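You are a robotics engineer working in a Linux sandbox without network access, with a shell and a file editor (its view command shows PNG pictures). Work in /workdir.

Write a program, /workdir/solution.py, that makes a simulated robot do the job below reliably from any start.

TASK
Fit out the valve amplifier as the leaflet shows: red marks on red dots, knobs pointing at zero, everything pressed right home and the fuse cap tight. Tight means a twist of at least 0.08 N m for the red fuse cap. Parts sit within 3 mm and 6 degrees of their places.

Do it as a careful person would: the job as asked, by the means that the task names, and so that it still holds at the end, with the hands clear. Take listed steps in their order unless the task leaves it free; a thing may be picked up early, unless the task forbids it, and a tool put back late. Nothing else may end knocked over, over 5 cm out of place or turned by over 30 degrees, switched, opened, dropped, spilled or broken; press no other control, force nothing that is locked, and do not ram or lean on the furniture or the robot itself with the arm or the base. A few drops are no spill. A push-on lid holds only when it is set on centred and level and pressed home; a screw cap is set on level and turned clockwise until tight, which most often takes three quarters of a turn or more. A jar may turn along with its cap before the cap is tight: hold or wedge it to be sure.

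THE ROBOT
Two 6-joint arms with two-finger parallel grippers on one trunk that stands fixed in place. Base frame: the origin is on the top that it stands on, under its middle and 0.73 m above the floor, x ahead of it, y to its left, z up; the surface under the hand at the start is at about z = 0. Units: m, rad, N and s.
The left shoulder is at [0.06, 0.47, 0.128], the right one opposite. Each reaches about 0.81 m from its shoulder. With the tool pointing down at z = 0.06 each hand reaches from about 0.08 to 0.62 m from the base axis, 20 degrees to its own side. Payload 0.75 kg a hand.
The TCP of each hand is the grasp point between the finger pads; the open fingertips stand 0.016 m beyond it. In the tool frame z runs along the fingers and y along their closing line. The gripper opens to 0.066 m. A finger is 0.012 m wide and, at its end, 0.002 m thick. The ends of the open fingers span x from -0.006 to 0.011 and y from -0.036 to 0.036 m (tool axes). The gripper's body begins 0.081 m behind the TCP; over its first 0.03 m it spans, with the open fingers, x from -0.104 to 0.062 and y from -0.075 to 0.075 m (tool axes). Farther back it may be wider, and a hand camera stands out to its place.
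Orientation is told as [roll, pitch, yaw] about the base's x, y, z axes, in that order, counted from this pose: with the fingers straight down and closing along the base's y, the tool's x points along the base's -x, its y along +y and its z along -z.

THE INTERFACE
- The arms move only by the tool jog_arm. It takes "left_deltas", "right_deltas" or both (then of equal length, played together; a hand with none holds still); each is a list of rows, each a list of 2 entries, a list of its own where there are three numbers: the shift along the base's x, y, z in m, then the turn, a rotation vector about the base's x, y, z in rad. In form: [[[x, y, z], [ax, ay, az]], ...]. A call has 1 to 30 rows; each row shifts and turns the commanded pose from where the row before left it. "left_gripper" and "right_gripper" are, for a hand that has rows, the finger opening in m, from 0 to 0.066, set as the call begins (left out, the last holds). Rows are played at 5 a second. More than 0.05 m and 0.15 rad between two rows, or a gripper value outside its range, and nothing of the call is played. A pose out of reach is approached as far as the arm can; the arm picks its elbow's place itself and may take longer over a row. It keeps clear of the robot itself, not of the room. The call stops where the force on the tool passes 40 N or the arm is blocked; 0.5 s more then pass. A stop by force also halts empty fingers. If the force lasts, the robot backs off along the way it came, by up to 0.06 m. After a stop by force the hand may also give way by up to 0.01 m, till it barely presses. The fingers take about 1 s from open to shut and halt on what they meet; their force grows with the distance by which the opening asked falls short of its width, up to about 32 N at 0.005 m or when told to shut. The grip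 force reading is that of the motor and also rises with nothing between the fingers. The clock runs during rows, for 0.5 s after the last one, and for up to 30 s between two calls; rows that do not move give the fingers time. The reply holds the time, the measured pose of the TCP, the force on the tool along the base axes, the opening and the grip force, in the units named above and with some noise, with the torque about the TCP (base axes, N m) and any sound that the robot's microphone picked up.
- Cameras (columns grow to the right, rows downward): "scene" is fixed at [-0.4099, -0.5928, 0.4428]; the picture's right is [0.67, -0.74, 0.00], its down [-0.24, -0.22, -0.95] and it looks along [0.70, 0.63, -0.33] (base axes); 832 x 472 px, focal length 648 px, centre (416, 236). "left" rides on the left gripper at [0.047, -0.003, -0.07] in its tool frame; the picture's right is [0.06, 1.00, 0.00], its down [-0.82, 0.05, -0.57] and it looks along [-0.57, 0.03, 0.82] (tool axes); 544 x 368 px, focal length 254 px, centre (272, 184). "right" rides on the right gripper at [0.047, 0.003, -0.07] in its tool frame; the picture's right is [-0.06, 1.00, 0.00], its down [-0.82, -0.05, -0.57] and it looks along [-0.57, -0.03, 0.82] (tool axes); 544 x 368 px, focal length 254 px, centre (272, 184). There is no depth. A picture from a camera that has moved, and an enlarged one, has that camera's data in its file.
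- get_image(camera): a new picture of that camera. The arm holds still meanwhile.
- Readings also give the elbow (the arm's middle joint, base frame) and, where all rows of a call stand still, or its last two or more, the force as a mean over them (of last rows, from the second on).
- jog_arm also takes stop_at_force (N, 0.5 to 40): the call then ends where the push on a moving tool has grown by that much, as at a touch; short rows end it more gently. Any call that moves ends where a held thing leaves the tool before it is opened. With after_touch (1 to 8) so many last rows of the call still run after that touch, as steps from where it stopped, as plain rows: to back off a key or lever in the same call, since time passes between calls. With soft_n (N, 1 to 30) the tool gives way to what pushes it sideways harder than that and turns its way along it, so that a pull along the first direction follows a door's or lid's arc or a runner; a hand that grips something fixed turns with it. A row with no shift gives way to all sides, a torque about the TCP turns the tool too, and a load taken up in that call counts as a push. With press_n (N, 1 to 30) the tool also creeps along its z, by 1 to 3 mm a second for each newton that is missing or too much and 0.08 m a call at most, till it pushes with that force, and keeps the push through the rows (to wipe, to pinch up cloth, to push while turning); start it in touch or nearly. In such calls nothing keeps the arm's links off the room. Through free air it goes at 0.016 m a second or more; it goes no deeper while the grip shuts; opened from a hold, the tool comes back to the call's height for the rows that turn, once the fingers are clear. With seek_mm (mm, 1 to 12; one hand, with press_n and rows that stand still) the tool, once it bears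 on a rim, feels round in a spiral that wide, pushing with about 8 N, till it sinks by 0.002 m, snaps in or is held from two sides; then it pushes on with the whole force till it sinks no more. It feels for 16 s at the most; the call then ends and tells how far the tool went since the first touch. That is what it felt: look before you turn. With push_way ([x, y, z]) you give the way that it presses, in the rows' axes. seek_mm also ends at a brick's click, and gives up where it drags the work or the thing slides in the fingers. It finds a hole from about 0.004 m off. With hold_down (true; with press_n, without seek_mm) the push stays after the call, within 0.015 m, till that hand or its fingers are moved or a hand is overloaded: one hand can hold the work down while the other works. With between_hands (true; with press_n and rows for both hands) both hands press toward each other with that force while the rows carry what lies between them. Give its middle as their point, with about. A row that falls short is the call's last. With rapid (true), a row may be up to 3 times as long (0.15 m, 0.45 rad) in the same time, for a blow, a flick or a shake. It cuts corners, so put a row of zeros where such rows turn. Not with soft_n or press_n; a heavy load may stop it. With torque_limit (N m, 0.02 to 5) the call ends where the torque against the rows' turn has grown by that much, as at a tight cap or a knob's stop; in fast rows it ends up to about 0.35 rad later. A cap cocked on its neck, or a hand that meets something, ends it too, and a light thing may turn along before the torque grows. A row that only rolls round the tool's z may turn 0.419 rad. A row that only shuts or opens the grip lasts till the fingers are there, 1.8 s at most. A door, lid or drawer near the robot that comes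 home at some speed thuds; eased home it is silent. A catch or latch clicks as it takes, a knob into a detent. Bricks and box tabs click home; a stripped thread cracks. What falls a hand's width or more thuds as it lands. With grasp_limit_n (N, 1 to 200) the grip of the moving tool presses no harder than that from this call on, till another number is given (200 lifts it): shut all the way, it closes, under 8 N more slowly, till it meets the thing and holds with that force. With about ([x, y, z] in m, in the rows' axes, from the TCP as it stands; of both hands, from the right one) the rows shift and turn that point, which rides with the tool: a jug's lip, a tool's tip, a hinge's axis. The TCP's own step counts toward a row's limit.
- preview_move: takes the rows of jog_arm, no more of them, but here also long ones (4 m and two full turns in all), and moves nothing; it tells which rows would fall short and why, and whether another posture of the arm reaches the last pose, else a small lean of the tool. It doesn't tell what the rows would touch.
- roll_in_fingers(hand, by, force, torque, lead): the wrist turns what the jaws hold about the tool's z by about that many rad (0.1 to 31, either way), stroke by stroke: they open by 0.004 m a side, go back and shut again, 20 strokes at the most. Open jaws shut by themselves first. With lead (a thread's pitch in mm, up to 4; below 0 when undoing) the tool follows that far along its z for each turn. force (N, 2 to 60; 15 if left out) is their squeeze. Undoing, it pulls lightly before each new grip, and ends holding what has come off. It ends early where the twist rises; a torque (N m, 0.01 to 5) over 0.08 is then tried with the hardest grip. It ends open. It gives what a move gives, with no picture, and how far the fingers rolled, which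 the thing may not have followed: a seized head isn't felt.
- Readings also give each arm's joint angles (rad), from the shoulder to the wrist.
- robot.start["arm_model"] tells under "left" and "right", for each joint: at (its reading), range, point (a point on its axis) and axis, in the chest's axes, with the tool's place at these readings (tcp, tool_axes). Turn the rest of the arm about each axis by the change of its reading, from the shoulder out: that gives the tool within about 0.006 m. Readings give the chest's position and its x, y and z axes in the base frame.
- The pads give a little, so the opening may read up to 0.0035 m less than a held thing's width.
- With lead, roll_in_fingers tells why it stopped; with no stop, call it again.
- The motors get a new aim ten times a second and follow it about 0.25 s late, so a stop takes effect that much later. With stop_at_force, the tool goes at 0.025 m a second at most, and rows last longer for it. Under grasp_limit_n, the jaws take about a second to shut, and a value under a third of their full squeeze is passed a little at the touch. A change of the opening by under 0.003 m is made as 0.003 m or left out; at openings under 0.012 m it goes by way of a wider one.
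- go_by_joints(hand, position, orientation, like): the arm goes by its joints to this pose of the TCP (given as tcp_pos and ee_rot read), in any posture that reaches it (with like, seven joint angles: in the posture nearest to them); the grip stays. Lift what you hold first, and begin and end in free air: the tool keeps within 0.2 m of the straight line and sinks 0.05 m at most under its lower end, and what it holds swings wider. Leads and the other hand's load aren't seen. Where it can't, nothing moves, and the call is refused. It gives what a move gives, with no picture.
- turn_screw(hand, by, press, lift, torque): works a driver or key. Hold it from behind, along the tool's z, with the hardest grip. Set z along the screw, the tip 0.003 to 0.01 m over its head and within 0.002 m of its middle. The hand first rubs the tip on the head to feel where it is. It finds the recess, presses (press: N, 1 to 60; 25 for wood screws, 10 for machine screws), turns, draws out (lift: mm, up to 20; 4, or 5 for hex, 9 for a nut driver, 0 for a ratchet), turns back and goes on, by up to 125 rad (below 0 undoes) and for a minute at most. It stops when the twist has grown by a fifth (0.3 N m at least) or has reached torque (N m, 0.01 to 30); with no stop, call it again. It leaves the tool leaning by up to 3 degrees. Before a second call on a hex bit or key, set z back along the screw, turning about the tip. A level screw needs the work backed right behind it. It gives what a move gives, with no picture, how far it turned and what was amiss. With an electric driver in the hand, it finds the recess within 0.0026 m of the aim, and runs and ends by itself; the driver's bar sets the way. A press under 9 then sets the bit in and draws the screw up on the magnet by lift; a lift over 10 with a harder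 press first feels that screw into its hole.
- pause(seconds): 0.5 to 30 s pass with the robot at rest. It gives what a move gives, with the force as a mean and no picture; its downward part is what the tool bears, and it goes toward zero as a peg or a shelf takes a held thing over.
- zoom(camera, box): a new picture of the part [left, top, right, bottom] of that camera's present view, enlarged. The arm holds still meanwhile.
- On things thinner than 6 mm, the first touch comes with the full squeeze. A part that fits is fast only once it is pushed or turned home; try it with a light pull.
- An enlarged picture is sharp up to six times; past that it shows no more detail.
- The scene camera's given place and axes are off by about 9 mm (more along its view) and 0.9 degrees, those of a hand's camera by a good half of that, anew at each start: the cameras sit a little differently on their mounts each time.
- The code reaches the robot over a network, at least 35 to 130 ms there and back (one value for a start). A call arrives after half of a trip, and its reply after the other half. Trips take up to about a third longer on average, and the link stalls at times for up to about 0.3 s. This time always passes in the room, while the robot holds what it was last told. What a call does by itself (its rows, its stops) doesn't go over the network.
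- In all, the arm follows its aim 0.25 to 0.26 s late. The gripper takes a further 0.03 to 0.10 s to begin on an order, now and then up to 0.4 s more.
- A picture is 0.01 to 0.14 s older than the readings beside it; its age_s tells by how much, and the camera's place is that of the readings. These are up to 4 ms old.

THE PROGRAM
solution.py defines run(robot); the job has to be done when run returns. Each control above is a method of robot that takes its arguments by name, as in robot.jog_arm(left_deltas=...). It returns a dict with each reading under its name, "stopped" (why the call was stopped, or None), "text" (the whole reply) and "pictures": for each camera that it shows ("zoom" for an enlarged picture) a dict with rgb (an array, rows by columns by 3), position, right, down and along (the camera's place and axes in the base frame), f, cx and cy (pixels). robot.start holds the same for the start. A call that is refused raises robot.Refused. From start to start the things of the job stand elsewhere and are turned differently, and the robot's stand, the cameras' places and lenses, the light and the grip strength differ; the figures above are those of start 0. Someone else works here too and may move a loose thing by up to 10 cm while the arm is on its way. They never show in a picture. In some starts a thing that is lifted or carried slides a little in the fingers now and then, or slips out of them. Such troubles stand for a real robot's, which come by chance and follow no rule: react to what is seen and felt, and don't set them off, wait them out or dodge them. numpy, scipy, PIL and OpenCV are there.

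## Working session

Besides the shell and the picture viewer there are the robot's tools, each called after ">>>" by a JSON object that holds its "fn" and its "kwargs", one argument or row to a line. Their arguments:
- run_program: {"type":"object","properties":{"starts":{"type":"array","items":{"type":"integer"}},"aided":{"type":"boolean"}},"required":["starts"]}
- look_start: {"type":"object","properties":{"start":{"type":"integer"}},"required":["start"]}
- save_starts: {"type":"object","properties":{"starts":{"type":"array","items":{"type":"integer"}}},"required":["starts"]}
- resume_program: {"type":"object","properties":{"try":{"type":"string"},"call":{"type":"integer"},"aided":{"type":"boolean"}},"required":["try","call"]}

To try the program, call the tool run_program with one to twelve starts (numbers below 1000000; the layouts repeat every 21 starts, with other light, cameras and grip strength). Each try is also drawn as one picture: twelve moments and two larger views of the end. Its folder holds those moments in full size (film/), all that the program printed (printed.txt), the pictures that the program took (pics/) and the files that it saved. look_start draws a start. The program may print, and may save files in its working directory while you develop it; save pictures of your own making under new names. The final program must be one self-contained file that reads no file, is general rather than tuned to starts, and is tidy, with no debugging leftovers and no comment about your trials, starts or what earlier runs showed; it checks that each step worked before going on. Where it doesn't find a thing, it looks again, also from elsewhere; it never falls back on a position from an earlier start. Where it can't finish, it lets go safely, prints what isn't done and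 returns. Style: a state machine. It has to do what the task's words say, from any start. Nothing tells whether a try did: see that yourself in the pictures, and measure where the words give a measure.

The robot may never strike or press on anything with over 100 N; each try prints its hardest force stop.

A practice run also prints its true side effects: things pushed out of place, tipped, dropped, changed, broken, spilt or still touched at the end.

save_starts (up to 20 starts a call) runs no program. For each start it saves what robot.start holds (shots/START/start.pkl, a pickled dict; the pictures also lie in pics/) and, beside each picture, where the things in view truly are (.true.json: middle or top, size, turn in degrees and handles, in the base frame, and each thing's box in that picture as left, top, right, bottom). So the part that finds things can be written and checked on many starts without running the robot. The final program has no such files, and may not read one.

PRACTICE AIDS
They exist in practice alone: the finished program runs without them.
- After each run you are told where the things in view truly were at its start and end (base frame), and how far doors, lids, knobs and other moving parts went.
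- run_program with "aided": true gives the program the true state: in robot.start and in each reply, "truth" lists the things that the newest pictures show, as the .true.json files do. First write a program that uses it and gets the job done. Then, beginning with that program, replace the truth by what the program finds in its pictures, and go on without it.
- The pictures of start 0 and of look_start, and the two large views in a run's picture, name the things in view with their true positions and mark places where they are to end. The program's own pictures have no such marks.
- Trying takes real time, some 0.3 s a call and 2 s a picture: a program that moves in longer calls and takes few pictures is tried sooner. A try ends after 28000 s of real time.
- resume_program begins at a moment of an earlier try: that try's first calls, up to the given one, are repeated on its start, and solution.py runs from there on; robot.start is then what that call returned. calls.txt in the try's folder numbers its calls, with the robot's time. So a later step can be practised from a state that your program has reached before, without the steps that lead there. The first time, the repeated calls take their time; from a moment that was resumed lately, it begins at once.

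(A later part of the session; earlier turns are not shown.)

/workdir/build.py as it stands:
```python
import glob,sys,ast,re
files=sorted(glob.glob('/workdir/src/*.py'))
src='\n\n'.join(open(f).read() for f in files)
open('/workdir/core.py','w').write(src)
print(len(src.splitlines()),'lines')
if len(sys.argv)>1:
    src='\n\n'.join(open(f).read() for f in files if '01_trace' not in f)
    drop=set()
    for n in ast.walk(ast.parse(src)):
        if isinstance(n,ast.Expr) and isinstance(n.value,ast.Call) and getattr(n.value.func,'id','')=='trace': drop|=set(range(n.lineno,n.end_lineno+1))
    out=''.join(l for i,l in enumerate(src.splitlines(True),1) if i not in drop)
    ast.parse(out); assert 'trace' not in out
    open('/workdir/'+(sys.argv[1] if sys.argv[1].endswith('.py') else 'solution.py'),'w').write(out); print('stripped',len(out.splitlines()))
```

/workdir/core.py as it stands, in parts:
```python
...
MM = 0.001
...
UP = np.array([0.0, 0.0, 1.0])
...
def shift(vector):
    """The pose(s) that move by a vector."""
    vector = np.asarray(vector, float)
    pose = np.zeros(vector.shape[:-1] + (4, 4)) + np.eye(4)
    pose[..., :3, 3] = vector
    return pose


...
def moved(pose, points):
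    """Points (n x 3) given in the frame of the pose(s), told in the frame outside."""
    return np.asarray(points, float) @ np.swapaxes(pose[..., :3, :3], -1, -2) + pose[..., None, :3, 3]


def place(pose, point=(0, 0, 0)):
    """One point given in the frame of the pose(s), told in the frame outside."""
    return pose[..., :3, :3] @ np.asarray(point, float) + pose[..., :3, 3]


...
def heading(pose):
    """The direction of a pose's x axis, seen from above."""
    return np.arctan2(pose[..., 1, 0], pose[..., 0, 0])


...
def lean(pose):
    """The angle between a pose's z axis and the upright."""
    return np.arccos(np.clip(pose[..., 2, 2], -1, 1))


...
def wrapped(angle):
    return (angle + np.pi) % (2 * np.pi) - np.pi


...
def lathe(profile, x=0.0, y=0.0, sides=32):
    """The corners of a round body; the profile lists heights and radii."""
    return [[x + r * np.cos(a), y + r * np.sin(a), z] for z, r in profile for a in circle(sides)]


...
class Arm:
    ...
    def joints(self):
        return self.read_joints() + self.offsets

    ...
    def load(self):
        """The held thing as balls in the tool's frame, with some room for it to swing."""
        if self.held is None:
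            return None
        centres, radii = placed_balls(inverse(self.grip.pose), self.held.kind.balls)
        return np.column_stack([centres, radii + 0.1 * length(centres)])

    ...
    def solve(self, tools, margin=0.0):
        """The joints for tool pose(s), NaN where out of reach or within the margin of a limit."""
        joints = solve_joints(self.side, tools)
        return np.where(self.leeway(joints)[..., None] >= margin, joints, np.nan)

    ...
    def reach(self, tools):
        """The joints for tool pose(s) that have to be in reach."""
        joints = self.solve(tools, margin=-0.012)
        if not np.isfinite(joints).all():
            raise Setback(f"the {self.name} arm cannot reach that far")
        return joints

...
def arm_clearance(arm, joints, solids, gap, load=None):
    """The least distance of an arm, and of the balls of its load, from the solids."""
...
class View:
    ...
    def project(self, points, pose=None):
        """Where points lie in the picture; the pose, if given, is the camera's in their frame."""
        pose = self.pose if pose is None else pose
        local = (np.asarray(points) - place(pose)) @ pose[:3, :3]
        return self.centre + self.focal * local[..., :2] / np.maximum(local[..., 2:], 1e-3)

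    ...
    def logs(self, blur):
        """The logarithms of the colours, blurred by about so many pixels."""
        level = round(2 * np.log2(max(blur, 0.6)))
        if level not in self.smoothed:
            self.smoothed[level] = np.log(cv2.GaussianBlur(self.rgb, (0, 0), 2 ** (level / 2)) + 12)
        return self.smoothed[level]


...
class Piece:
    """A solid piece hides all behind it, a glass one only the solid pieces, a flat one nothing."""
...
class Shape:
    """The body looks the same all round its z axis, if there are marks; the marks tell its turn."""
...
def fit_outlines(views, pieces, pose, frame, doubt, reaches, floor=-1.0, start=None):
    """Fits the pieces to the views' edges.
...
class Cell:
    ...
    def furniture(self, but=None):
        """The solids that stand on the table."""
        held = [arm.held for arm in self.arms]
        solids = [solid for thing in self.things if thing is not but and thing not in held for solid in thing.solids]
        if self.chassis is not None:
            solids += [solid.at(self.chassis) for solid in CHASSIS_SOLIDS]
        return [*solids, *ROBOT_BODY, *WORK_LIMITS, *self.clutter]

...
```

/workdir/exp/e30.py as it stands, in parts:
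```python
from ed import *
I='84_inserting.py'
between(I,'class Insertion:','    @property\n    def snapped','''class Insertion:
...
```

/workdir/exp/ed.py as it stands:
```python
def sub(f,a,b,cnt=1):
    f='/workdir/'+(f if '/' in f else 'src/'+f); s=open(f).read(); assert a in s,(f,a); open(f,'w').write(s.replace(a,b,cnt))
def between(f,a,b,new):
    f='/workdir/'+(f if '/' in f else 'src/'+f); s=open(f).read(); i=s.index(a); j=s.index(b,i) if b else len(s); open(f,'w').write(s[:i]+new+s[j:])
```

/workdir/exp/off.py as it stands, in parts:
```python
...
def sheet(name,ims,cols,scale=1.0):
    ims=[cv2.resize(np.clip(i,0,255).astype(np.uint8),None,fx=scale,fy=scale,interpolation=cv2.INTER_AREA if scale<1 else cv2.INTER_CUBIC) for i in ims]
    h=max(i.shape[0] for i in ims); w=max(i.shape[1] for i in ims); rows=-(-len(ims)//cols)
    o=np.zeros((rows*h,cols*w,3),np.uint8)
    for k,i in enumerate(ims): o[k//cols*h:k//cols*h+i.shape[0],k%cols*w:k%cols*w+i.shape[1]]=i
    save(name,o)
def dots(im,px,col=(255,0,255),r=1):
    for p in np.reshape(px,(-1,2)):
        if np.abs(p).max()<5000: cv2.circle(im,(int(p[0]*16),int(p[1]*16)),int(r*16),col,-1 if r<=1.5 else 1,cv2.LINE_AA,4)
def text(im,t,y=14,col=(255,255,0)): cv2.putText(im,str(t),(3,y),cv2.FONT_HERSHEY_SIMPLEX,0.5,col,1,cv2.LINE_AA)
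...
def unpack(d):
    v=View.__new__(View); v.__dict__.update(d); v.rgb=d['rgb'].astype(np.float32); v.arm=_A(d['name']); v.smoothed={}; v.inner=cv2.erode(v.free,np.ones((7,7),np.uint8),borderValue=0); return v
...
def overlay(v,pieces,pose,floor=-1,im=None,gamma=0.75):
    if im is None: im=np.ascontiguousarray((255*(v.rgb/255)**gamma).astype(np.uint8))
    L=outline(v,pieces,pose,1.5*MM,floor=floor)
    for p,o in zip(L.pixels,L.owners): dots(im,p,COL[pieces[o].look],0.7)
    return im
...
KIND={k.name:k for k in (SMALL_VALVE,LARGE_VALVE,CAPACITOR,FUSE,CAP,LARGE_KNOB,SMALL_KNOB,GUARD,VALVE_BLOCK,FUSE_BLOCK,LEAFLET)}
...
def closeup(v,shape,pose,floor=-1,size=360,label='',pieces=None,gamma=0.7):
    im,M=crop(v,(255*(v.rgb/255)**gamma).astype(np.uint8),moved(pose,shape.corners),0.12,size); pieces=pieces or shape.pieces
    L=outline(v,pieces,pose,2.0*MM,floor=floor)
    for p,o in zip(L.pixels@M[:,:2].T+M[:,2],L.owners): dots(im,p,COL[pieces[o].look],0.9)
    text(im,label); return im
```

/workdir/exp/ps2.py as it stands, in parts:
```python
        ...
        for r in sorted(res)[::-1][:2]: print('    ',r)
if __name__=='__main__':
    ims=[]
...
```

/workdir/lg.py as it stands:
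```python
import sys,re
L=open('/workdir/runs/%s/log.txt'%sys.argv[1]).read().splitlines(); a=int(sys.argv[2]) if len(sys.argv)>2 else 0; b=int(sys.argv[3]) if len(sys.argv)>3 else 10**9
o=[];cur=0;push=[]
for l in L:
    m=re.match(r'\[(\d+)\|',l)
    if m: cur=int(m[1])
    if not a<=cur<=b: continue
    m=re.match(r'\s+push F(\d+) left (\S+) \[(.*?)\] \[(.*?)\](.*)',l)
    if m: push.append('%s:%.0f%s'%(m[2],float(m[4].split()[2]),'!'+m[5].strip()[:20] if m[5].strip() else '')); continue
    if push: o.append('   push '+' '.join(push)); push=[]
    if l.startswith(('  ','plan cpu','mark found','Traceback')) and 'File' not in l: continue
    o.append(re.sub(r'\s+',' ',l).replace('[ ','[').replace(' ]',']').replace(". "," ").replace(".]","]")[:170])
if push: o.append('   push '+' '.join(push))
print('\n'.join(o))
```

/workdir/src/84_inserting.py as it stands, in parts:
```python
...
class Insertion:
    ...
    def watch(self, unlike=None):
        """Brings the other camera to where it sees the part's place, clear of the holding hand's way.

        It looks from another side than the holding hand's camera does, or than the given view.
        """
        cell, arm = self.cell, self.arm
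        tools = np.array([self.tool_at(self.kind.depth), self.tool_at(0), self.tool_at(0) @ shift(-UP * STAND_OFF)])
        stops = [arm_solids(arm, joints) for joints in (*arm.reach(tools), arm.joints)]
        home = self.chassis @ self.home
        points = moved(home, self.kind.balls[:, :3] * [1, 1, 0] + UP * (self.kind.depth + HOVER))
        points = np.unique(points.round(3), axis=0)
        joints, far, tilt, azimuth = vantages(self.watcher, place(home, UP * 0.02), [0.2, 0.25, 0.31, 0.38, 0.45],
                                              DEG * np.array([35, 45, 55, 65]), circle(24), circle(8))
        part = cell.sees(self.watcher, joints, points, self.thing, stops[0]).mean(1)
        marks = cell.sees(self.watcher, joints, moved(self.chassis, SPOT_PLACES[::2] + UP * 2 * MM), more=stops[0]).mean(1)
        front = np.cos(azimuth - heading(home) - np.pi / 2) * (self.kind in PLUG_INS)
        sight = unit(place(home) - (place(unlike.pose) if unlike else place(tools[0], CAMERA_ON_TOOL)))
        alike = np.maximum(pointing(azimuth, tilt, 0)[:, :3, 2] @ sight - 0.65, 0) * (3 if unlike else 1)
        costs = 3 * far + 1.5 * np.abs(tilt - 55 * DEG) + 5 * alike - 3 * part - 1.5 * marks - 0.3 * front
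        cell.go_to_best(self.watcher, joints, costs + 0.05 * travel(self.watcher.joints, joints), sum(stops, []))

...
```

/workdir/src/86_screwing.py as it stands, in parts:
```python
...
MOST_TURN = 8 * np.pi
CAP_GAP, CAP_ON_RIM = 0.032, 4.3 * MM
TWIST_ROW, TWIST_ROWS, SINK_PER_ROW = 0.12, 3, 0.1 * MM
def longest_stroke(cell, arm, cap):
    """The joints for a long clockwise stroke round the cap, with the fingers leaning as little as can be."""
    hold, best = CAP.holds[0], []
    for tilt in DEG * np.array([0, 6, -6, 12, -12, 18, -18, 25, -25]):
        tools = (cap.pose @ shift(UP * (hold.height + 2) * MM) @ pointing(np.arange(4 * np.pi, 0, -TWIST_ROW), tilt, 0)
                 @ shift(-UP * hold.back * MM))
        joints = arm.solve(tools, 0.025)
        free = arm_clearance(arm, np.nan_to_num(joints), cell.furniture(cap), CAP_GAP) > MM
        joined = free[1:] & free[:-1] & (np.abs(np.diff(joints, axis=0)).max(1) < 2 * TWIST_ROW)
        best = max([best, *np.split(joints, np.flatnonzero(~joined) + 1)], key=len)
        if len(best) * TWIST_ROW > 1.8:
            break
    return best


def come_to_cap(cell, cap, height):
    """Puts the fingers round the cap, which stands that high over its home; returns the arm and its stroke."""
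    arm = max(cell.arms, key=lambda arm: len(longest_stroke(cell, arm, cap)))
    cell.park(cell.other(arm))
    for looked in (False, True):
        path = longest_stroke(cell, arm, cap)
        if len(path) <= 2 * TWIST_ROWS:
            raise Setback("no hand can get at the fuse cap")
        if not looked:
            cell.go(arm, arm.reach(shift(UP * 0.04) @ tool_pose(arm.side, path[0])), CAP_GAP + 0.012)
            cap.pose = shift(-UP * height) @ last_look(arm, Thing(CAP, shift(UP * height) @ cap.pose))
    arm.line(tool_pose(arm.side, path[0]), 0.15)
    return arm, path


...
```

```bash
cd /workdir && cat > exp/p1.py <<'EOF'
from ed import *
sub('86_screwing.py','''        joints = arm.solve(tools, 0.025)
        free = arm_clearance(arm, np.nan_to_num(joints), cell.furniture(cap), CAP_GAP) > MM
''','''        joints, over = arm.solve(tools, 0.025), arm.solve(shift(UP * OVER_CAP) @ tools)
        free = (arm_clearance(arm, np.nan_to_num(joints), cell.furniture(cap), CAP_GAP) > MM) & np.isfinite(joints + over)[:, 0]
''')
sub('86_screwing.py','shift(UP * 0.04) @ tool_pose','shift(UP * OVER_CAP) @ tool_pose')
sub('86_screwing.py','CAP_GAP, CAP_ON_RIM = 0.032, 4.3 * MM','CAP_GAP, CAP_ON_RIM, OVER_CAP = 0.032, 4.3 * MM, 0.04')
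sub('84_inserting.py','for joints in (*arm.reach(tools), arm.joints)]','for joints in (*arm.solve(tools, -0.2), arm.joints) if np.isfinite(joints[0])]')
EOF
cd exp && python3 p1.py && cd .. && python3 build.py x && cd exp && python3 - <<'EOF'
import pickle,collections
m=pickle.load(open('/tmp/meas.pkl','rb'))
print(collections.Counter((o['kind'],o['linked'],len(o['views'])) for o in m))
for k in {o['kind'] for o in m}: pickle.dump([o for o in m if o['kind']==k],open('/tmp/meas_%s.pkl'%k.replace(' ','_'),'wb'))
EOF
rm /tmp/meas.pkl; ls -la /tmp/meas_*; cd ..; python3 lg.py 030_start61 0 9999 | grep -A6 -B3 SETBACK | head -40 | cut -c1-200
```

```text
2907 lines
stripped 2875
Counter({('small valve', True, 2): 110, ('capacitor', False, 2): 82, ('large valve', True, 2): 53, ('guard', False, 2): 50, ('fuse', True, 2): 37, ('fuse cap', True, 2): 31, ('small knob', True, 2): 30, ('small valve', False, 2): 22, ('large knob', True, 2): 21, ('capacitor', True, 2): 12, ('capacitor', False, 3): 11, ('large knob', False, 2): 7, ('guard', True, 2): 5, ('small knob', False, 2): 3, ('guard', False, 3): 3, ('guard', True, 1): 2, ('large valve', False, 3): 1, ('small valve', False, 3): 1, ('small knob', False, 3): 1})
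-rw-r--r-- 1 agent agent 177237817 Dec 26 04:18 /tmp/meas_capacitor.pkl
-rw-r--r-- 1 agent agent  59344792 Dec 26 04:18 /tmp/meas_fuse.pkl
-rw-r--r-- 1 agent agent  49721382 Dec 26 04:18 /tmp/meas_fuse_cap.pkl
-rw-r--r-- 1 agent agent  97042629 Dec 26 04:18 /tmp/meas_guard.pkl
-rw-r--r-- 1 agent agent  44910498 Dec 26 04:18 /tmp/meas_large_knob.pkl
-rw-r--r-- 1 agent agent  87412892 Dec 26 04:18 /tmp/meas_large_valve.pkl
-rw-r--r-- 1 agent agent  55335025 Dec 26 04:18 /tmp/meas_small_knob.pkl
-rw-r--r-- 1 agent agent 214124212 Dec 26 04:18 /tmp/meas_small_valve.pkl
[530|842] grip right cost 1.75 h27 w6 tilt 30 eye [68 -46 69]
[533|844] last look [109] fuse 0.31 d [3.6 -2.2 -0.5 -0 0 -0] 
[537|852] closed 0.0 gap 30 F 25.6 miss [-0.6 -0.1 0.4 0.3 0.1 0.1]
[538|853] SETBACK TAKE Setback the fingers did not close on the fuse | take:2784 take:2192
[538|853] == RECOVER fuse cpu 96
[539|856] == FIND_CHASSIS fuse cpu 96
[544|865] MOVED ceramic fuse [0.236, -0.184, 0.021] -81.0 0 -> [0.236, -0.18, 0.021] -77.0 0
[545|865] chassis left 26 [297.9 34.3 -0.3 0.1 -0.1 -92.7] ([0.299, 0.033, 0.048], -93.0)
[545|865] == CHOOSE fuse cpu 97
[545|865] == LOCATE fuse cpu 97
--
[635|976] holder [147] holder 0.29 d [-1 2.2 -0.1 -0 0 -0] 
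[635|976] inspect [148] fuse cap 0.74 d [1.5 0.9 0.5 -0.3 -0.5 0.2] marks [0, 15] ERR [-0.2 -0 1.9 -0.4 -0.4 0] TRUE [0 1 3] yaw -142 tilt 0
[635|976] == SCREW fuse cap cpu 100
[637|980] SETBACK SCREW Setback the left arm cannot reach that far | screw:2831 screw_tight:2647 come_to_cap:2593 reach:423
[637|980] == RECOVER fuse cap cpu 100
[637|980] == FIND_CHASSIS fuse cap cpu 100
[641|983] chassis left 27 [296.7 33.1 -0.2 0 -0.1 -92.7] ([0.299, 0.033, 0.048], -93.0)
[641|983] == CHOOSE fuse cap cpu 100
[643|987] == CHECK fuse cap cpu 100
[644|987] holder [149] holder 0.00 d [0 0 0 0 0 0] 
[645|987] holder [150] holder 0.39 d [-0.9 0.1 -0 0 0 -0] 
[645|987] inspect [151] fuse cap 0.73 d [0.5 -0.6 2.4 -0.3 -0.2 0.2] marks [0, 17] ERR [-0.1 -0 2.4 -0.3 -0.2 0] TRUE [0 1 3] yaw -142 tilt 0
[645|987] == SCREW fuse cap cpu 100
[645|987] SETBACK SCREW Setback the left arm cannot reach that far | screw:2831 screw_tight:2647 come_to_cap:2593 reach:423
[645|987] == RECOVER fuse cap cpu 100
[645|987] == FIND_CHASSIS fuse cap cpu 100
[649|990] chassis left 27 [297.8 33.5 -0.9 0.1 0 -92.6] ([0.299, 0.033, 0.048], -93.0)
[649|990] == CHOOSE fuse cap cpu 101
[651|994] == CHECK fuse cap cpu 101
[652|994] holder [152] holder 0.00 d [0 0 0 0 0 0] 
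[653|994] holder [153] holder 0.28 d [-1 -0.2 -0.1 -0 0 -0] 
[653|994] inspect [154] fuse cap 0.77 d [0.6 0.9 1.7 -0.3 -0.4 0.2] marks [0, 17] ERR [-0.3 -0 1.7 -0.3 -0.4 -0] TRUE [0 1 3] yaw -142 tilt 0
[653|994] == SCREW fuse cap cpu 101
[653|994] SETBACK SCREW Setback the left arm cannot reach that far | screw:2831 screw_tight:2647 come_to_cap:2593 reach:423
[653|994] == RECOVER fuse cap cpu 101
[653|994] == FIND_CHASSIS fuse cap cpu 101
[657|997] chassis left 28 [296.1 32.8 0.4 -0 -0.1 -92.7] ([0.299, 0.033, 0.048], -93.0)
[657|997] == CHOOSE fuse cap cpu 101
[659|1001] == CHECK fuse cap cpu 101
```

>>> {"fn": "run_program", "kwargs": {
  "starts": [58]
}}

```text
start 58: the program ran to its end; ended at 1744 s after 1197 calls; force stops 0; side effects: none; picture: runs/031_start58/film.png
truly, at the start (base frame, m): amplifier chassis middle [0.341, 0.022, 0.048], turned -91.0 degrees; small valve middle [0.149, 0.25, 0.015], turned 5.0 degrees; small valve middle [0.214, 0.202, 0.015], turned -176.0 degrees; large valve middle [0.338, 0.237, 0.059], turned -105.0 degrees; blue can capacitor middle [0.376, 0.392, 0.017], turned -59.0 degrees; red fuse cap middle [0.31, -0.311, 0.011], turned -2.0 degrees; large cream knob middle [0.086, 0.103, 0.01], turned -68.0 degrees; small cream knob middle [0.185, 0.01, 0.01], turned -120.0 degrees; valve guard middle [0.459, -0.258, 0.032], turned 60.0 degrees; beech valve block middle [0.305, 0.27, 0.011], turned -90.0 degrees; beech fuse block middle [0.203, -0.221, 0.008], turned -106.0 degrees; leaflet middle [0.575, 0.089, 0.133], turned -92.0 degrees; green dotted key middle [0.365, -0.398, 0.009], turned -89.0 degrees; purple dotted key middle [0.365, -0.452, 0.009], turned -90.0 degrees; black key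 middle [0.22, -0.445, 0.015], turned -89.0 degrees
truly, at the end (base frame, m): amplifier chassis middle [0.341, 0.022, 0.048], turned -91.0 degrees; small valve middle [0.368, 0.077, 0.08], turned -91.0 degrees; small valve middle [0.369, 0.125, 0.08], turned -90.0 degrees; large valve middle [0.367, 0.025, 0.089], turned -90.0 degrees; blue can capacitor middle [0.379, -0.035, 0.074], turned -91.0 degrees; red fuse cap middle [0.298, -0.09, 0.064], turned 132.0 degrees; large cream knob middle [0.296, 0.102, 0.06], turned -90.0 degrees; small cream knob middle [0.295, 0.032, 0.06], turned -89.0 degrees; valve guard middle [0.368, 0.074, 0.11], turned -91.0 degrees; black key middle [0.22, -0.445, 0.015], turned -89.0 degrees; black key middle [0.22, -0.5, 0.015], turned -92.0 degrees; purple dotted key middle [0.365, -0.452, 0.009], turned -90.0 degrees; green dotted key middle [0.365, -0.398, 0.009], turned -89.0 degrees; black key middle [0.22, -0.555, 0.015], turned -86.0 degrees; orange dotted key middle [0.365, -0.506, 0.009], turned -91.0 degrees; blue dotted key middle [0.365, -0.56, 0.009], turned -89.0 degrees
ALIGN: the guard does not come to rest over its place
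ALIGN: the guard does not come to rest over its place
All parts are fitted.
```

```bash
cd /workdir/exp && cat > ev1.py <<'EOF'
from off import *
cv2.setNumThreads(1)
def recs(k): return pickle.load(open('/tmp/meas_%s.pkl'%k.replace(' ','_'),'rb'))
def err(o,rel):
    kind=KIND[o['kind']]; e=(place(rel,kind.shape.middle)-o['true'])/MM
    return np.r_[e,np.degrees(wrapped(heading(rel)-o['yaw'])) if o['tilt']<8 else np.nan, np.degrees(lean(rel))-o['tilt']]
if __name__=='__main__':
    for o in recs(sys.argv[1]):
        if not o['linked']: print(o['run'],o['n'],'%.2f'%o['score'],err(o,o['old']).round(1),'tilt',o['tilt'],'z %.0f'%(o['true'][2]*1000))
EOF
python3 ev1.py capacitor | cut -c1-120
```

```text
029_start45 [167, 168] 0.58 [ 0.5 -2.3  0.8  0.4 -1.1] tilt 3 z 117
029_start45 [170, 171] 0.66 [ 0.3 -3.2  1.7  4.5  0.6] tilt 1 z 96
029_start45 [173, 174] 0.63 [ 1.2 -3.5  1.9  7.7 -0.5] tilt 2 z 94
029_start45 [176, 177] 0.61 [ 1.6 -6.1  3.8  7.3  0.3] tilt 1 z 91
029_start45 [179, 180] 0.63 [ 1.1 -5.3  3.9  6.6 -0.7] tilt 2 z 90
029_start45 [189, 190] 0.64 [ 0.1  0.2 -0.5  0.8 -0.6] tilt 1 z 114
029_start45 [192, 193] 0.65 [ 0.6 -1.7  0.4  2.7  0.9] tilt 0 z 94
029_start45 [195, 196] 0.66 [ 0.6 -3.   1.3  4.2 -0.7] tilt 1 z 93
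029_start45 [198, 199] 0.63 [ 0.4 -4.1  1.1  3.7 -0.8] tilt 1 z 95
029_start45 [202, 203] 0.66 [ 0.8 -3.3  1.7  1.5 -0.9] tilt 2 z 90
029_start45 [205, 206] 0.65 [  7.3  -3.9   0.7   nan -10.9] tilt 12 z 93
029_start45 [208, 209] 0.71 [ 7.9 -2.9  1.6  nan -9.4] tilt 11 z 94
029_start46 [79, 80] 0.70 [-0.6  1.  -0.5  2.7  0.4] tilt 0 z 115
029_start46 [82, 83] 0.73 [-0.3 -1.   1.8  2.3 -0.8] tilt 1 z 94
029_start46 [85, 86] 0.72 [ 1.  -1.8  3.   2.3 -0.9] tilt 1 z 91
029_start46 [88, 89] 0.21 [  3.3  -2.6 -24.   -9.8   0.6] tilt 0 z 90
029_start47 [63, 64] 0.65 [-0.5  1.6 -2.1 -1.6 -0. ] tilt 1 z 115
029_start47 [66, 67] 0.60 [ 0.4  0.8 -1.  -2.2  0.8] tilt 0 z 99
029_start47 [69, 70] 0.64 [ 0.1  0.6 -1.1 -2.3  0.6] tilt 0 z 101
029_start47 [72, 73] 0.56 [-0.3  0.2 -0.4 -1.1  0.3] tilt 0 z 94
029_start49 [129, 130] 0.55 [ 0.6 -0.9  0.  -2.9 -0.4] tilt 1 z 113
029_start49 [132, 133] 0.57 [ 0.9 -1.   0.5 -4.   0.7] tilt 0 z 92
029_start50 [94, 95] 0.71 [ 0.1 -2.5  1.   8.3  0.3] tilt 1 z 115
029_start50 [97, 98] 0.76 [ 0.1 -4.   2.2  8.8 -0.2] tilt 1 z 92
029_start50 [100, 101] 0.77 [ 0.7 -4.   3.   7.8 -1.5] tilt 2 z 90
029_start51 [84, 85] 0.59 [ 0.4  0.9 -1.2  2.9 -0.7] tilt 1 z 114
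029_start51 [87, 88] 0.61 [ 0.1  1.  -0.6  3.8 -0.3] tilt 1 z 97
029_start51 [90, 91] 0.63 [ 0.3 -0.1 -0.6  3.1 -1.8] tilt 2 z 93
029_start51 [93, 94] 0.61 [ 0.5 -0.1 -1.   3.5 -0.7] tilt 1 z 95
029_start52 [91, 92] 0.61 [ 0.7 -1.3  0.6  1.6 -0.3] tilt 1 z 113
029_start52 [94, 95] 0.52 [ 0.1 -1.1  0.9  0.9 -0.5] tilt 1 z 93
029_start52 [97, 98] 0.53 [ 0.6 -1.   0.9 -0.7  0.4] tilt 0 z 94
029_start52 [100, 101] 0.55 [ 0.9 -1.   1.2 -0.5  0.8] tilt 0 z 99
029_start52 [104, 105] 0.49 [  0.5  -1.7   1.2 -10.4  -1.4] tilt 3 z 91
029_start52 [107, 108] 0.51 [ 0.3 -1.4  1.1 -9.2 -0.9] tilt 2 z 93
029_start52 [110, 111] 0.48 [  0.4  -1.    1.1 -10.1  -0.6] tilt 1 z 93
029_start52 [113, 114] 0.06 [  1.7   0.9 -26.3 -10.8   1.2] tilt 1 z 90
029_start53 [115, 116] 0.72 [-0.   0.7 -0.2 -2.4 -0.1] tilt 1 z 121
029_start53 [118, 119] 0.75 [ 0.5 -0.2  0.3 -3.5 -0.6] tilt 1 z 95
029_start53 [121, 122] 0.72 [ 0.6 -0.3  0.3 -3.7 -0.7] tilt 1 z 95
029_start54 [70, 71] 0.63 [ 0.1  0.5  0.2  2.2 -1.1] tilt 2 z 114
029_start54 [73, 74] 0.71 [-0.3  1.7 -0.8  2.8 -1.3] tilt 2 z 93
029_start54 [76, 77] 0.68 [-0.8  1.9 -1.4  3.5 -0.6] tilt 1 z 97
029_start54 [79, 80] 0.70 [-1.1  2.3 -1.8  4.  -0.9] tilt 1 z 94
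030_start56 [102, 103, 104] 0.50 [-1.6 -1.1  1.4  2.7 -0.3] tilt 1 z 90
030_start56 [106, 107] 0.59 [-1.1  0.6 -1.6 -3.  -0.5] tilt 1 z 93
030_start56 [109, 110] 0.59 [-1.   0.5 -1.3 -2.6 -0.8] tilt 1 z 96
030_start57 [108, 109] 0.58 [1.1 0.7 0.4 0.9 2.2] tilt 0 z 123
030_start57 [112, 113, 114] 0.35 [ 1.  -2.  -0.6  1.3 -1. ] tilt 2 z 92
030_start57 [116, 117] 0.45 [-0.6 -1.7 -1.4  5.7  0.1] tilt 2 z 96
030_start57 [119, 120] 0.37 [-1.3 -2.  -1.8 21.1 -1. ] tilt 4 z 95
030_start57 [122, 123] 0.38 [-0.8 -1.6 -1.  28.6 -5.3] tilt 6 z 95
030_start57 [147, 148] 0.59 [-0.9  0.2  0.2 -0.6 -1.6] tilt 2 z 122
030_start57 [150, 151] 0.53 [-1.3  1.7  1.9 -2.1 -1.6] tilt 2 z 92
030_start57 [153, 154] 0.57 [ 0.7  0.7  0.2 -4.1 -1.8] tilt 2 z 92
030_start57 [156, 157] 0.56 [ 0.4 -0.   0.5 -5.  -1.8] tilt 2 z 93
030_start57 [159, 160] 0.53 [  0.7  -0.   -0.2 -10.3  -2.2] tilt 3 z 92
030_start57 [172, 173] 0.32 [  0.6  -1.2  -1.  -12.1  -0.9] tilt 3 z 122
030_start57 [176, 177, 178] 0.28 [  2.3   0.5   4.1 -12.8  -0.9] tilt 4 z 91
030_start57 [243, 244] 0.56 [ 0.4 -0.1 -0.1  0.5  1.4] tilt 0 z 122
030_start57 [247, 248, 249] 0.39 [-0.9 -0.7  2.3  2.8 -1.3] tilt 2 z 90
030_start57 [255, 256] 0.52 [ 0.3  1.3  0.6 -6.1 -1.2] tilt 4 z 122
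030_start57 [259, 260, 261] 0.39 [-0.7  0.2  1.1 -1.4 -0.5] tilt 2 z 91
030_start58 [95, 96] 0.56 [-0.3 -1.4 -0.9  1.9  0.3] tilt 0 z 112
030_start58 [98, 99] 0.53 [ 1.7 -1.7 -2.5  2.7 -0.4] tilt 1 z 100
030_start58 [101, 102] 0.56 [-0.2 -0.2 -0.5 -2.7 -0.5] tilt 1 z 96
030_start58 [104, 105] 0.56 [-0.5 -0.9 -0.4 -2.6 -0.3] tilt 1 z 90
030_start58 [107, 108] 0.56 [ 0.3 -0.5 -1.2 -2.2 -0.7] tilt 1 z 95
030_start60 [85, 86] 0.55 [-0.3  0.1 -0.2 -0.6 -0.4] tilt 1 z 95
030_start61 [94, 95] 0.60 [ 0.4 -1.1  0.2 -2.   0.2] tilt 1 z 119
030_start61 [98, 99, 100] 0.46 [ 0.1 -1.6 -1.2  1.1 -0.3] tilt 1 z 98
030_start61 [102, 103] 0.58 [ 0.5 -1.  -0.5 -1.   0.4] tilt 0 z 100
030_start61 [105, 106] 0.60 [-0.1 -0.7  0.3  1.3  0.3] tilt 0 z 93
030_start62 [82, 83] 0.57 [ 0.7 -0.8  0.1  1.8 -0.1] tilt 1 z 117
030_start62 [86, 87, 88] 0.49 [-2.2  0.6  3.6 -1.6 -0.6] tilt 1 z 90
030_start62 [90, 91] 0.59 [ 0.8 -0.8  0.   2.  -0.5] tilt 1 z 90
030_start62 [93, 94] 0.55 [ 0.3 -0.7 -0.6 -0.6 -0.4] tilt 1 z 94
030_start62 [96, 97] 0.58 [-0.1 -0.4 -0.4  3.9 -0.6] tilt 1 z 92
030_start63 [97, 98] 0.20 [-0.6 -1.9  9.9  2.1 -0.3] tilt 2 z 93
030_start63 [104, 105] 0.65 [ 0.  -1.4  0.5  2.8  0.1] tilt 1 z 115
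030_start63 [108, 109, 110] 0.51 [-0.6 -0.1  2.   2.5  0.3] tilt 1 z 91
030_start63 [112, 113] 0.61 [-0.1 -0.3 -0.3 -1.8 -0.2] tilt 1 z 93
030_start63 [115, 116] 0.60 [ 0.1 -0.  -0.2  2.1 -0.7] tilt 1 z 94
030_start63 [118, 119] 0.59 [-0.4 -0.3 -0.5 -0.4 -0.8] tilt 1 z 95
030_start64 [102, 103] 0.59 [ 0.2 -1.4 -0.4 -1.   0.4] tilt 2 z 115
030_start64 [106, 107, 108] 0.40 [ 0.8 -0.8 -0.3 -3.1 -0.2] tilt 1 z 98
030_start64 [110, 111] 0.57 [ 1.1 -2.4  1.2 -2.4 -0.1] tilt 1 z 94
030_start64 [113, 114] 0.60 [ 0.9 -2.3  0.1 -1.1 -0.7] tilt 1 z 97
030_start64 [118, 119, 120] 0.57 [-0.7 -1.2 -0.6 -1.  -0.1] tilt 4 z 97
030_start64 [122, 123] 0.56 [ 1.1 -2.3 -6.6 -2.1 -0.6] tilt 1 z 101
030_start64 [125, 126] 0.13 [  1.4   0.7 -17.5 -11.    5.2] tilt 0 z 91
030_start64 [212, 213] 0.59 [ 0.  -1.2 -0.4 -0.7 -0.2] tilt 1 z 115
030_start64 [216, 217, 218] 0.52 [ 0.8 -1.5 -2.  -1.  -0.4] tilt 1 z 94
```

```bash
cd /workdir/exp && cat > ev2.py <<'EOF'
from ev1 import *
want=[(a.split(':')[0],int(a.split(':')[1])) for a in sys.argv[2:]]; ims=[]
for o in recs(sys.argv[1]):
    if any(r in o['run'] and o['n'][0]==n for r,n in want):
        for d in o['views'][:2]:
            v=unpack(d); im=overlay(v,KIND[o['kind']].shape.pieces,o['prior'])
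            dots(im,v.project(moved(o['chassis'],SPOT_PLACES)),(255,128,0),1.2); text(im,'%s %s'%(o['run'],o['n'])); ims.append(im)
sheet('a.png',ims,4,0.85)
EOF
python3 ev2.py capacitor 029_start45:170 029_start50:97 029_start54:73 030_start57:116 030_start58:98 030_start64:110 030_start62:90 029_start52:94
```

```text
(no output)
```

View /workdir/v/a.png

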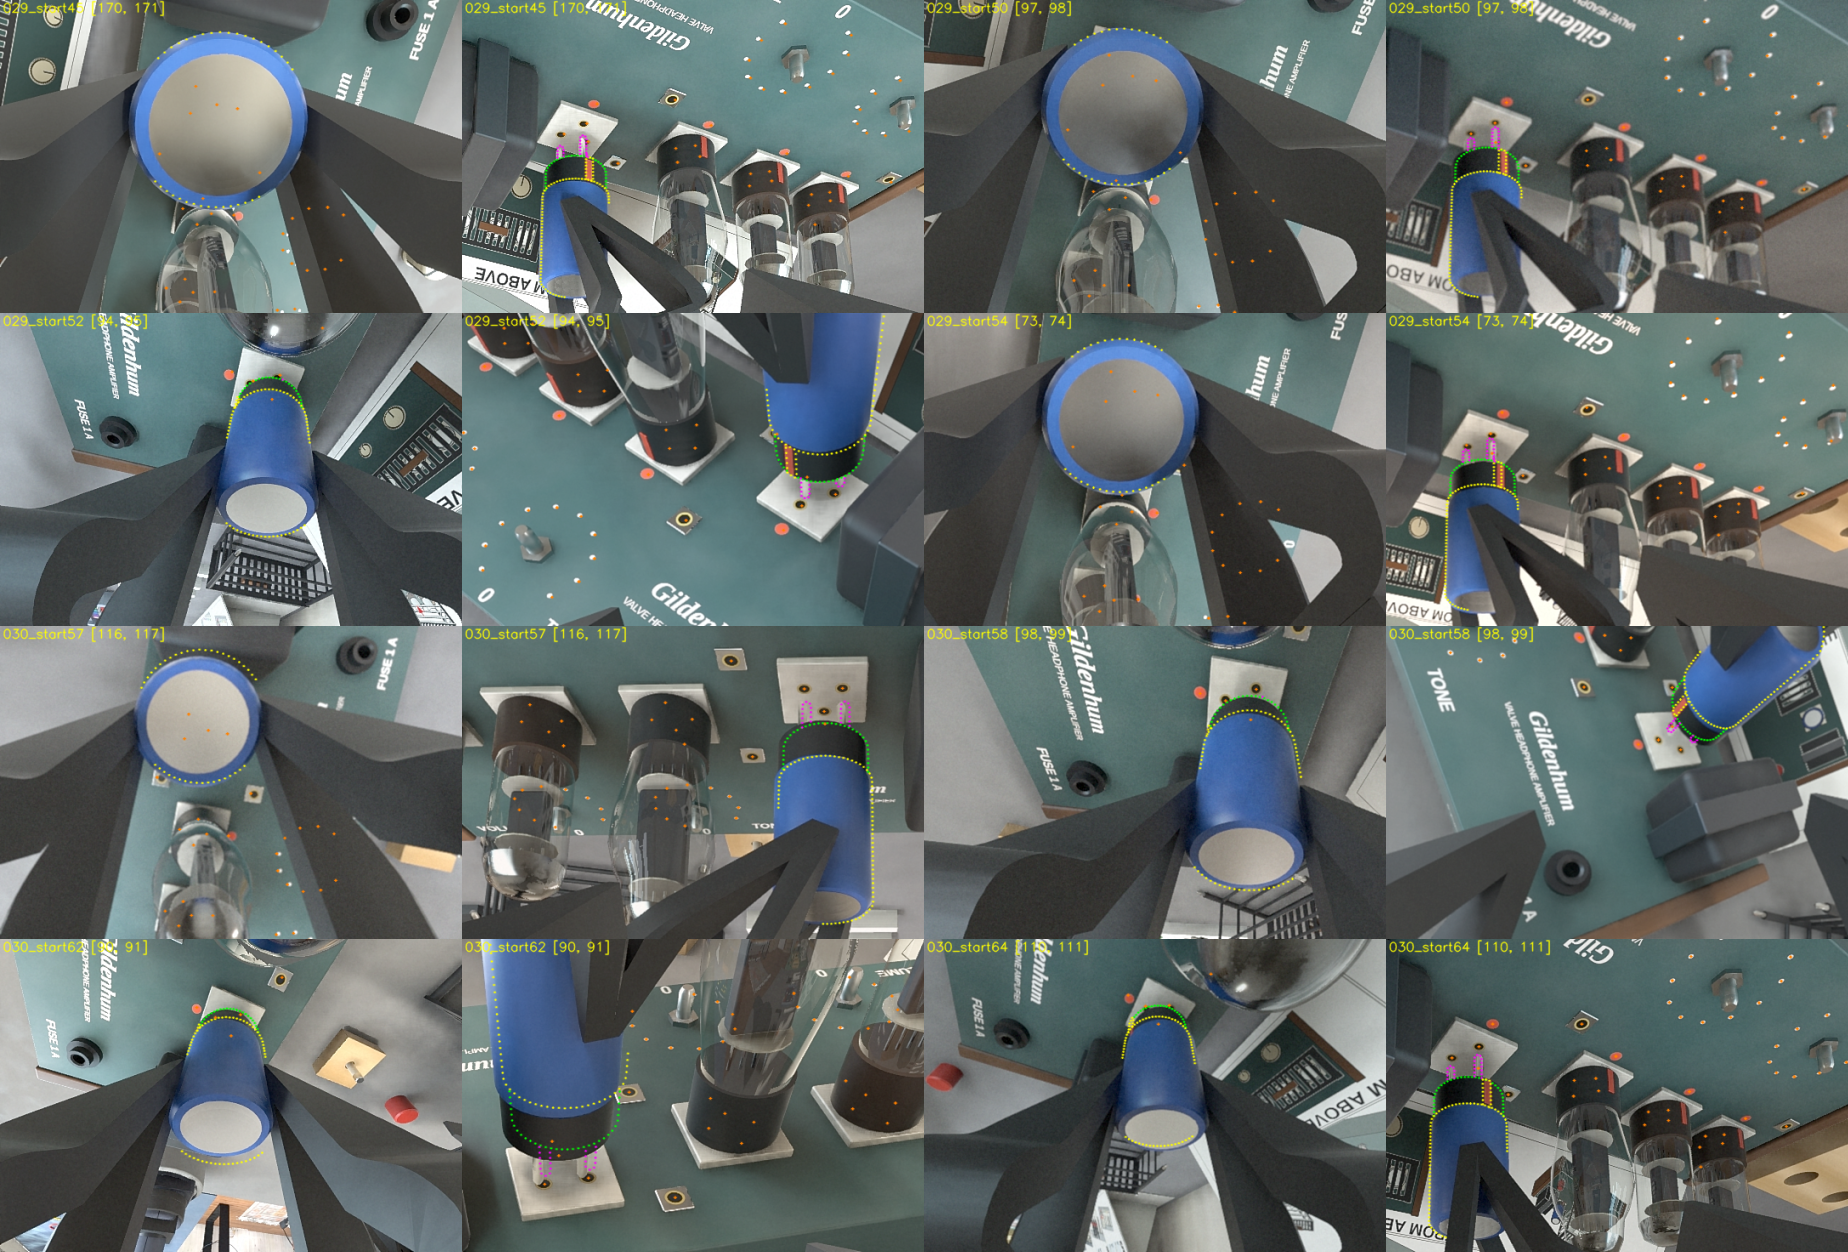

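```bash
cd /workdir/exp && cat > ev3.py <<'EOF'
from ev1 import *
R=recs('capacitor'); R=[o for o in R if o['score']>0.5][::3]
def shape(r,z,ro=16.8,zc=60,rt=15,zt=62):
    return Shape([Piece(lathe([(0, 14.6), (0.8, 15.4), (14, 15.4)]), "dark"),Piece(lathe([(14, ro), (zc, ro), (zt, rt)]), "blue"),
      Piece(lathe([(z,r)]),'wood',1.5,make='flat')],CAPACITOR_SHAPE.marks)
V=[(o,[unpack(d) for d in o['views']]) for o in R]
def total(S,reaches=(4*MM,2*MM,MM)):
    sc=[]
    for o,vs in V:
        f=fit_outlines(vs[:1],S.body,o['prior'],o['prior']@shift(UP*0.04),[4*MM,4*MM,5*MM,0.03,0.05,1e-3],reaches); sc.append([f.score,*f.support])
    return np.mean(sc,0)
for r in (13.0,13.4,13.8,14.2):
    for z in (61.5,62,62.5): print(r,z,total(shape(r,z)).round(3),flush=True)
EOF
time python3 ev3.py | cut -c1-120; python3 - <<'EOF'
import json,glob
for f in glob.glob('/workdir/shots/[0-3]/pics/*scene*.true.json'):
    d=json.load(open(f)); d=d if isinstance(d,list) else d.get('things',d)
    for t in d:
        if 'capac' in t['name'] or 'fuse' in t['name']: print({k:t[k] for k in t if k!='box'})
    break
EOF
```

```text
13.0 61.5 [0.62 0.4  0.6  0.  ]
13.0 62 [0.7  0.38 0.54 0.84]
13.0 62.5 [0.68 0.36 0.51 0.84]
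13.4 61.5 [0.62 0.4  0.6  0.  ]
13.4 62 [0.7  0.39 0.53 0.85]
13.4 62.5 [0.65 0.38 0.43 0.85]
13.8 61.5 [0.62 0.4  0.6  0.  ]
13.8 62 [0.64 0.4  0.43 0.82]
13.8 62.5 [0.61 0.39 0.33 0.84]
14.2 61.5 [0.62 0.4  0.6  0.  ]
14.2 62 [0.58 0.39 0.28 0.82]
14.2 62.5 [0.56 0.39 0.26 0.81]
{'name': 'blue can capacitor', 'centre': [0.433, 0.294, 0.017], 'size': [0.034, 0.034, 0.078], 'yaw': 26.0, 'tilt': 90, 'foot_top_z': [0.0, 0.034]}
{'name': 'red fuse cap', 'centre': [0.199, -0.287, 0.011], 'size': [0.022, 0.022, 0.022], 'yaw': 103.0, 'tilt': 0, 'foot_top_z': [0.0, 0.022]}
{'name': 'beech fuse block', 'centre': [0.179, -0.133, 0.008], 'size': [0.04, 0.04, 0.016], 'yaw': -87.0, 'tilt': 0, 'foot_top_z': [0.0, 0.016]}
real	0m2.494s
user	0m2.344s
sys	0m0.310s
```

```bash
cd /workdir/exp && cat > ev4.py <<'EOF'
from ev1 import *
def shape(r=13.2,z=62,ro=16.8,zc=60,rt=15,zt=62,rb=15.4,zb=14):
    return Shape([Piece(lathe([(0, rb-.8), (0.8, rb), (zb, rb)]), "dark"),Piece(lathe([(zb, ro), (zc, ro), (zt, rt)]), "blue"),
      Piece(lathe([(z,r)]),'wood',1.5,make='flat')],CAPACITOR_SHAPE.marks)
if __name__=='__main__':
  want=[(a.split(':')[0],int(a.split(':')[1])) for a in sys.argv[1:]]; ims=[]; S=shape()
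  for o in recs('capacitor'):
    if any(r in o['run'] and o['n'][0]==n for r,n in want):
        for d in o['views'][:2]:
            v=unpack(d); f=fit_outlines([v],S.body,o['prior'],o['prior']@shift(UP*0.04),[4*MM,4*MM,5*MM,0.03,0.05,1e-3],(4*MM,2*MM,MM))
            ims.append(closeup(v,S,f.pose,size=600,label=str(f.support.round(2)),pieces=S.body))
  sheet('a.png',ims,3)
EOF
python3 ev4.py 030_start57:116 030_start58:98 030_start62:90
```

```text
(no output)
```

View /workdir/v/a.png

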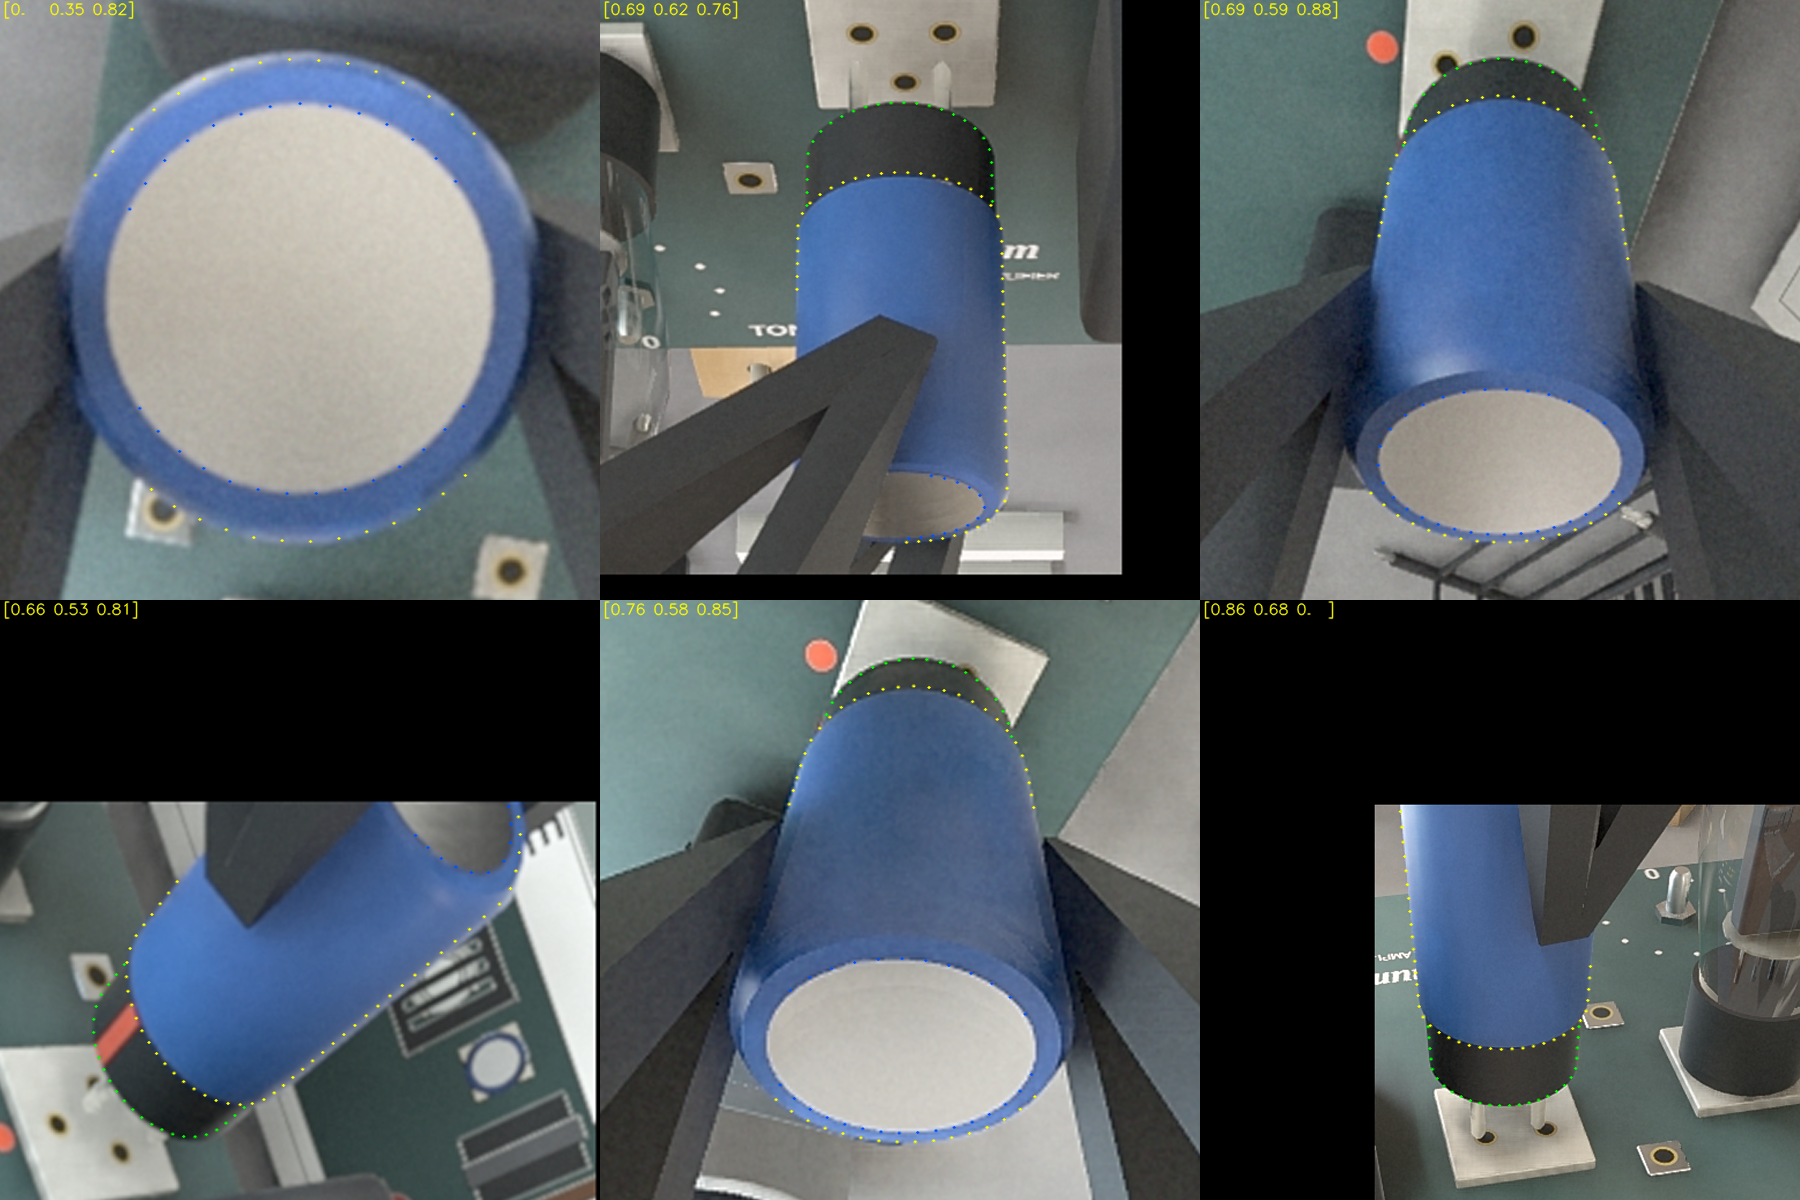

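```bash
cd /workdir/exp && cat > ev3.py <<'EOF'
from ev1 import *
R=recs('capacitor'); R=[o for o in R if o['score']>0.5][::2]
P=dict(r=13.2,z=62.05,ro=16.9,zc=60.5,rt=15.5,rb=15.4,zb=14,cb=0.5,c0=0.8,zt=62)
def shape(r,z,ro,zc,rt,rb,zb,cb,c0,zt):
    return Shape([Piece(lathe([(0, rb-c0), (c0, rb), (zb, rb)]), "dark"),Piece(lathe([(zb, ro-cb),(zb+cb,ro), (zc, ro), (zt, rt)]), "blue"),
      Piece(lathe([(max(z,zt),r)]),'wood',1.0,make='flat')],CAPACITOR_SHAPE.marks)
V=[]
for o in R:
    for d in o['views'][:2]:
        v=unpack(d); v.logs(0.5); S=shape(**P)
        f=fit_outlines([v],S.body,o['prior'],o['prior']@shift(UP*0.04),[4*MM,4*MM,5*MM,0.03,0.05,1e-3],(4*MM,2*MM,MM)); V.append((v,f.pose))
del R
def total(P):
    S=shape(**P); return np.mean([fit_outlines([v],S.body,p,p@shift(UP*0.04),[4*MM,4*MM,5*MM,0.03,0.05,1e-3],(1.2*MM,MM)).score for v,p in V])
best=total(P); print(best)
for step in (0.3,0.3,0.15):
    for k in P:
        if k=='zt': continue
        for s in (1,-1):
            while True:
                Q=dict(P); Q[k]=round(Q[k]+s*step,2)
                if Q[k]<0.05: break
                t=total(Q)
                if t>best+1e-4: best,P=t,Q
                else: break
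    print(round(best,4),P,flush=True)
EOF
time python3 ev3.py | cut -c1-200
```

```text
0.6743922146179732
0.6799 {'r': 13.5, 'z': 61.75, 'ro': 16.9, 'zc': 60.5, 'rt': 15.5, 'rb': 15.4, 'zb': 14, 'cb': 0.5, 'c0': 0.8, 'zt': 62}
0.6799 {'r': 13.5, 'z': 61.75, 'ro': 16.9, 'zc': 60.5, 'rt': 15.5, 'rb': 15.4, 'zb': 14, 'cb': 0.5, 'c0': 0.8, 'zt': 62}
0.6848 {'r': 13.5, 'z': 61.75, 'ro': 16.9, 'zc': 60.5, 'rt': 15.5, 'rb': 15.55, 'zb': 13.7, 'cb': 0.5, 'c0': 0.8, 'zt': 62}
real	0m18.909s
user	0m18.445s
sys	0m0.474s
```

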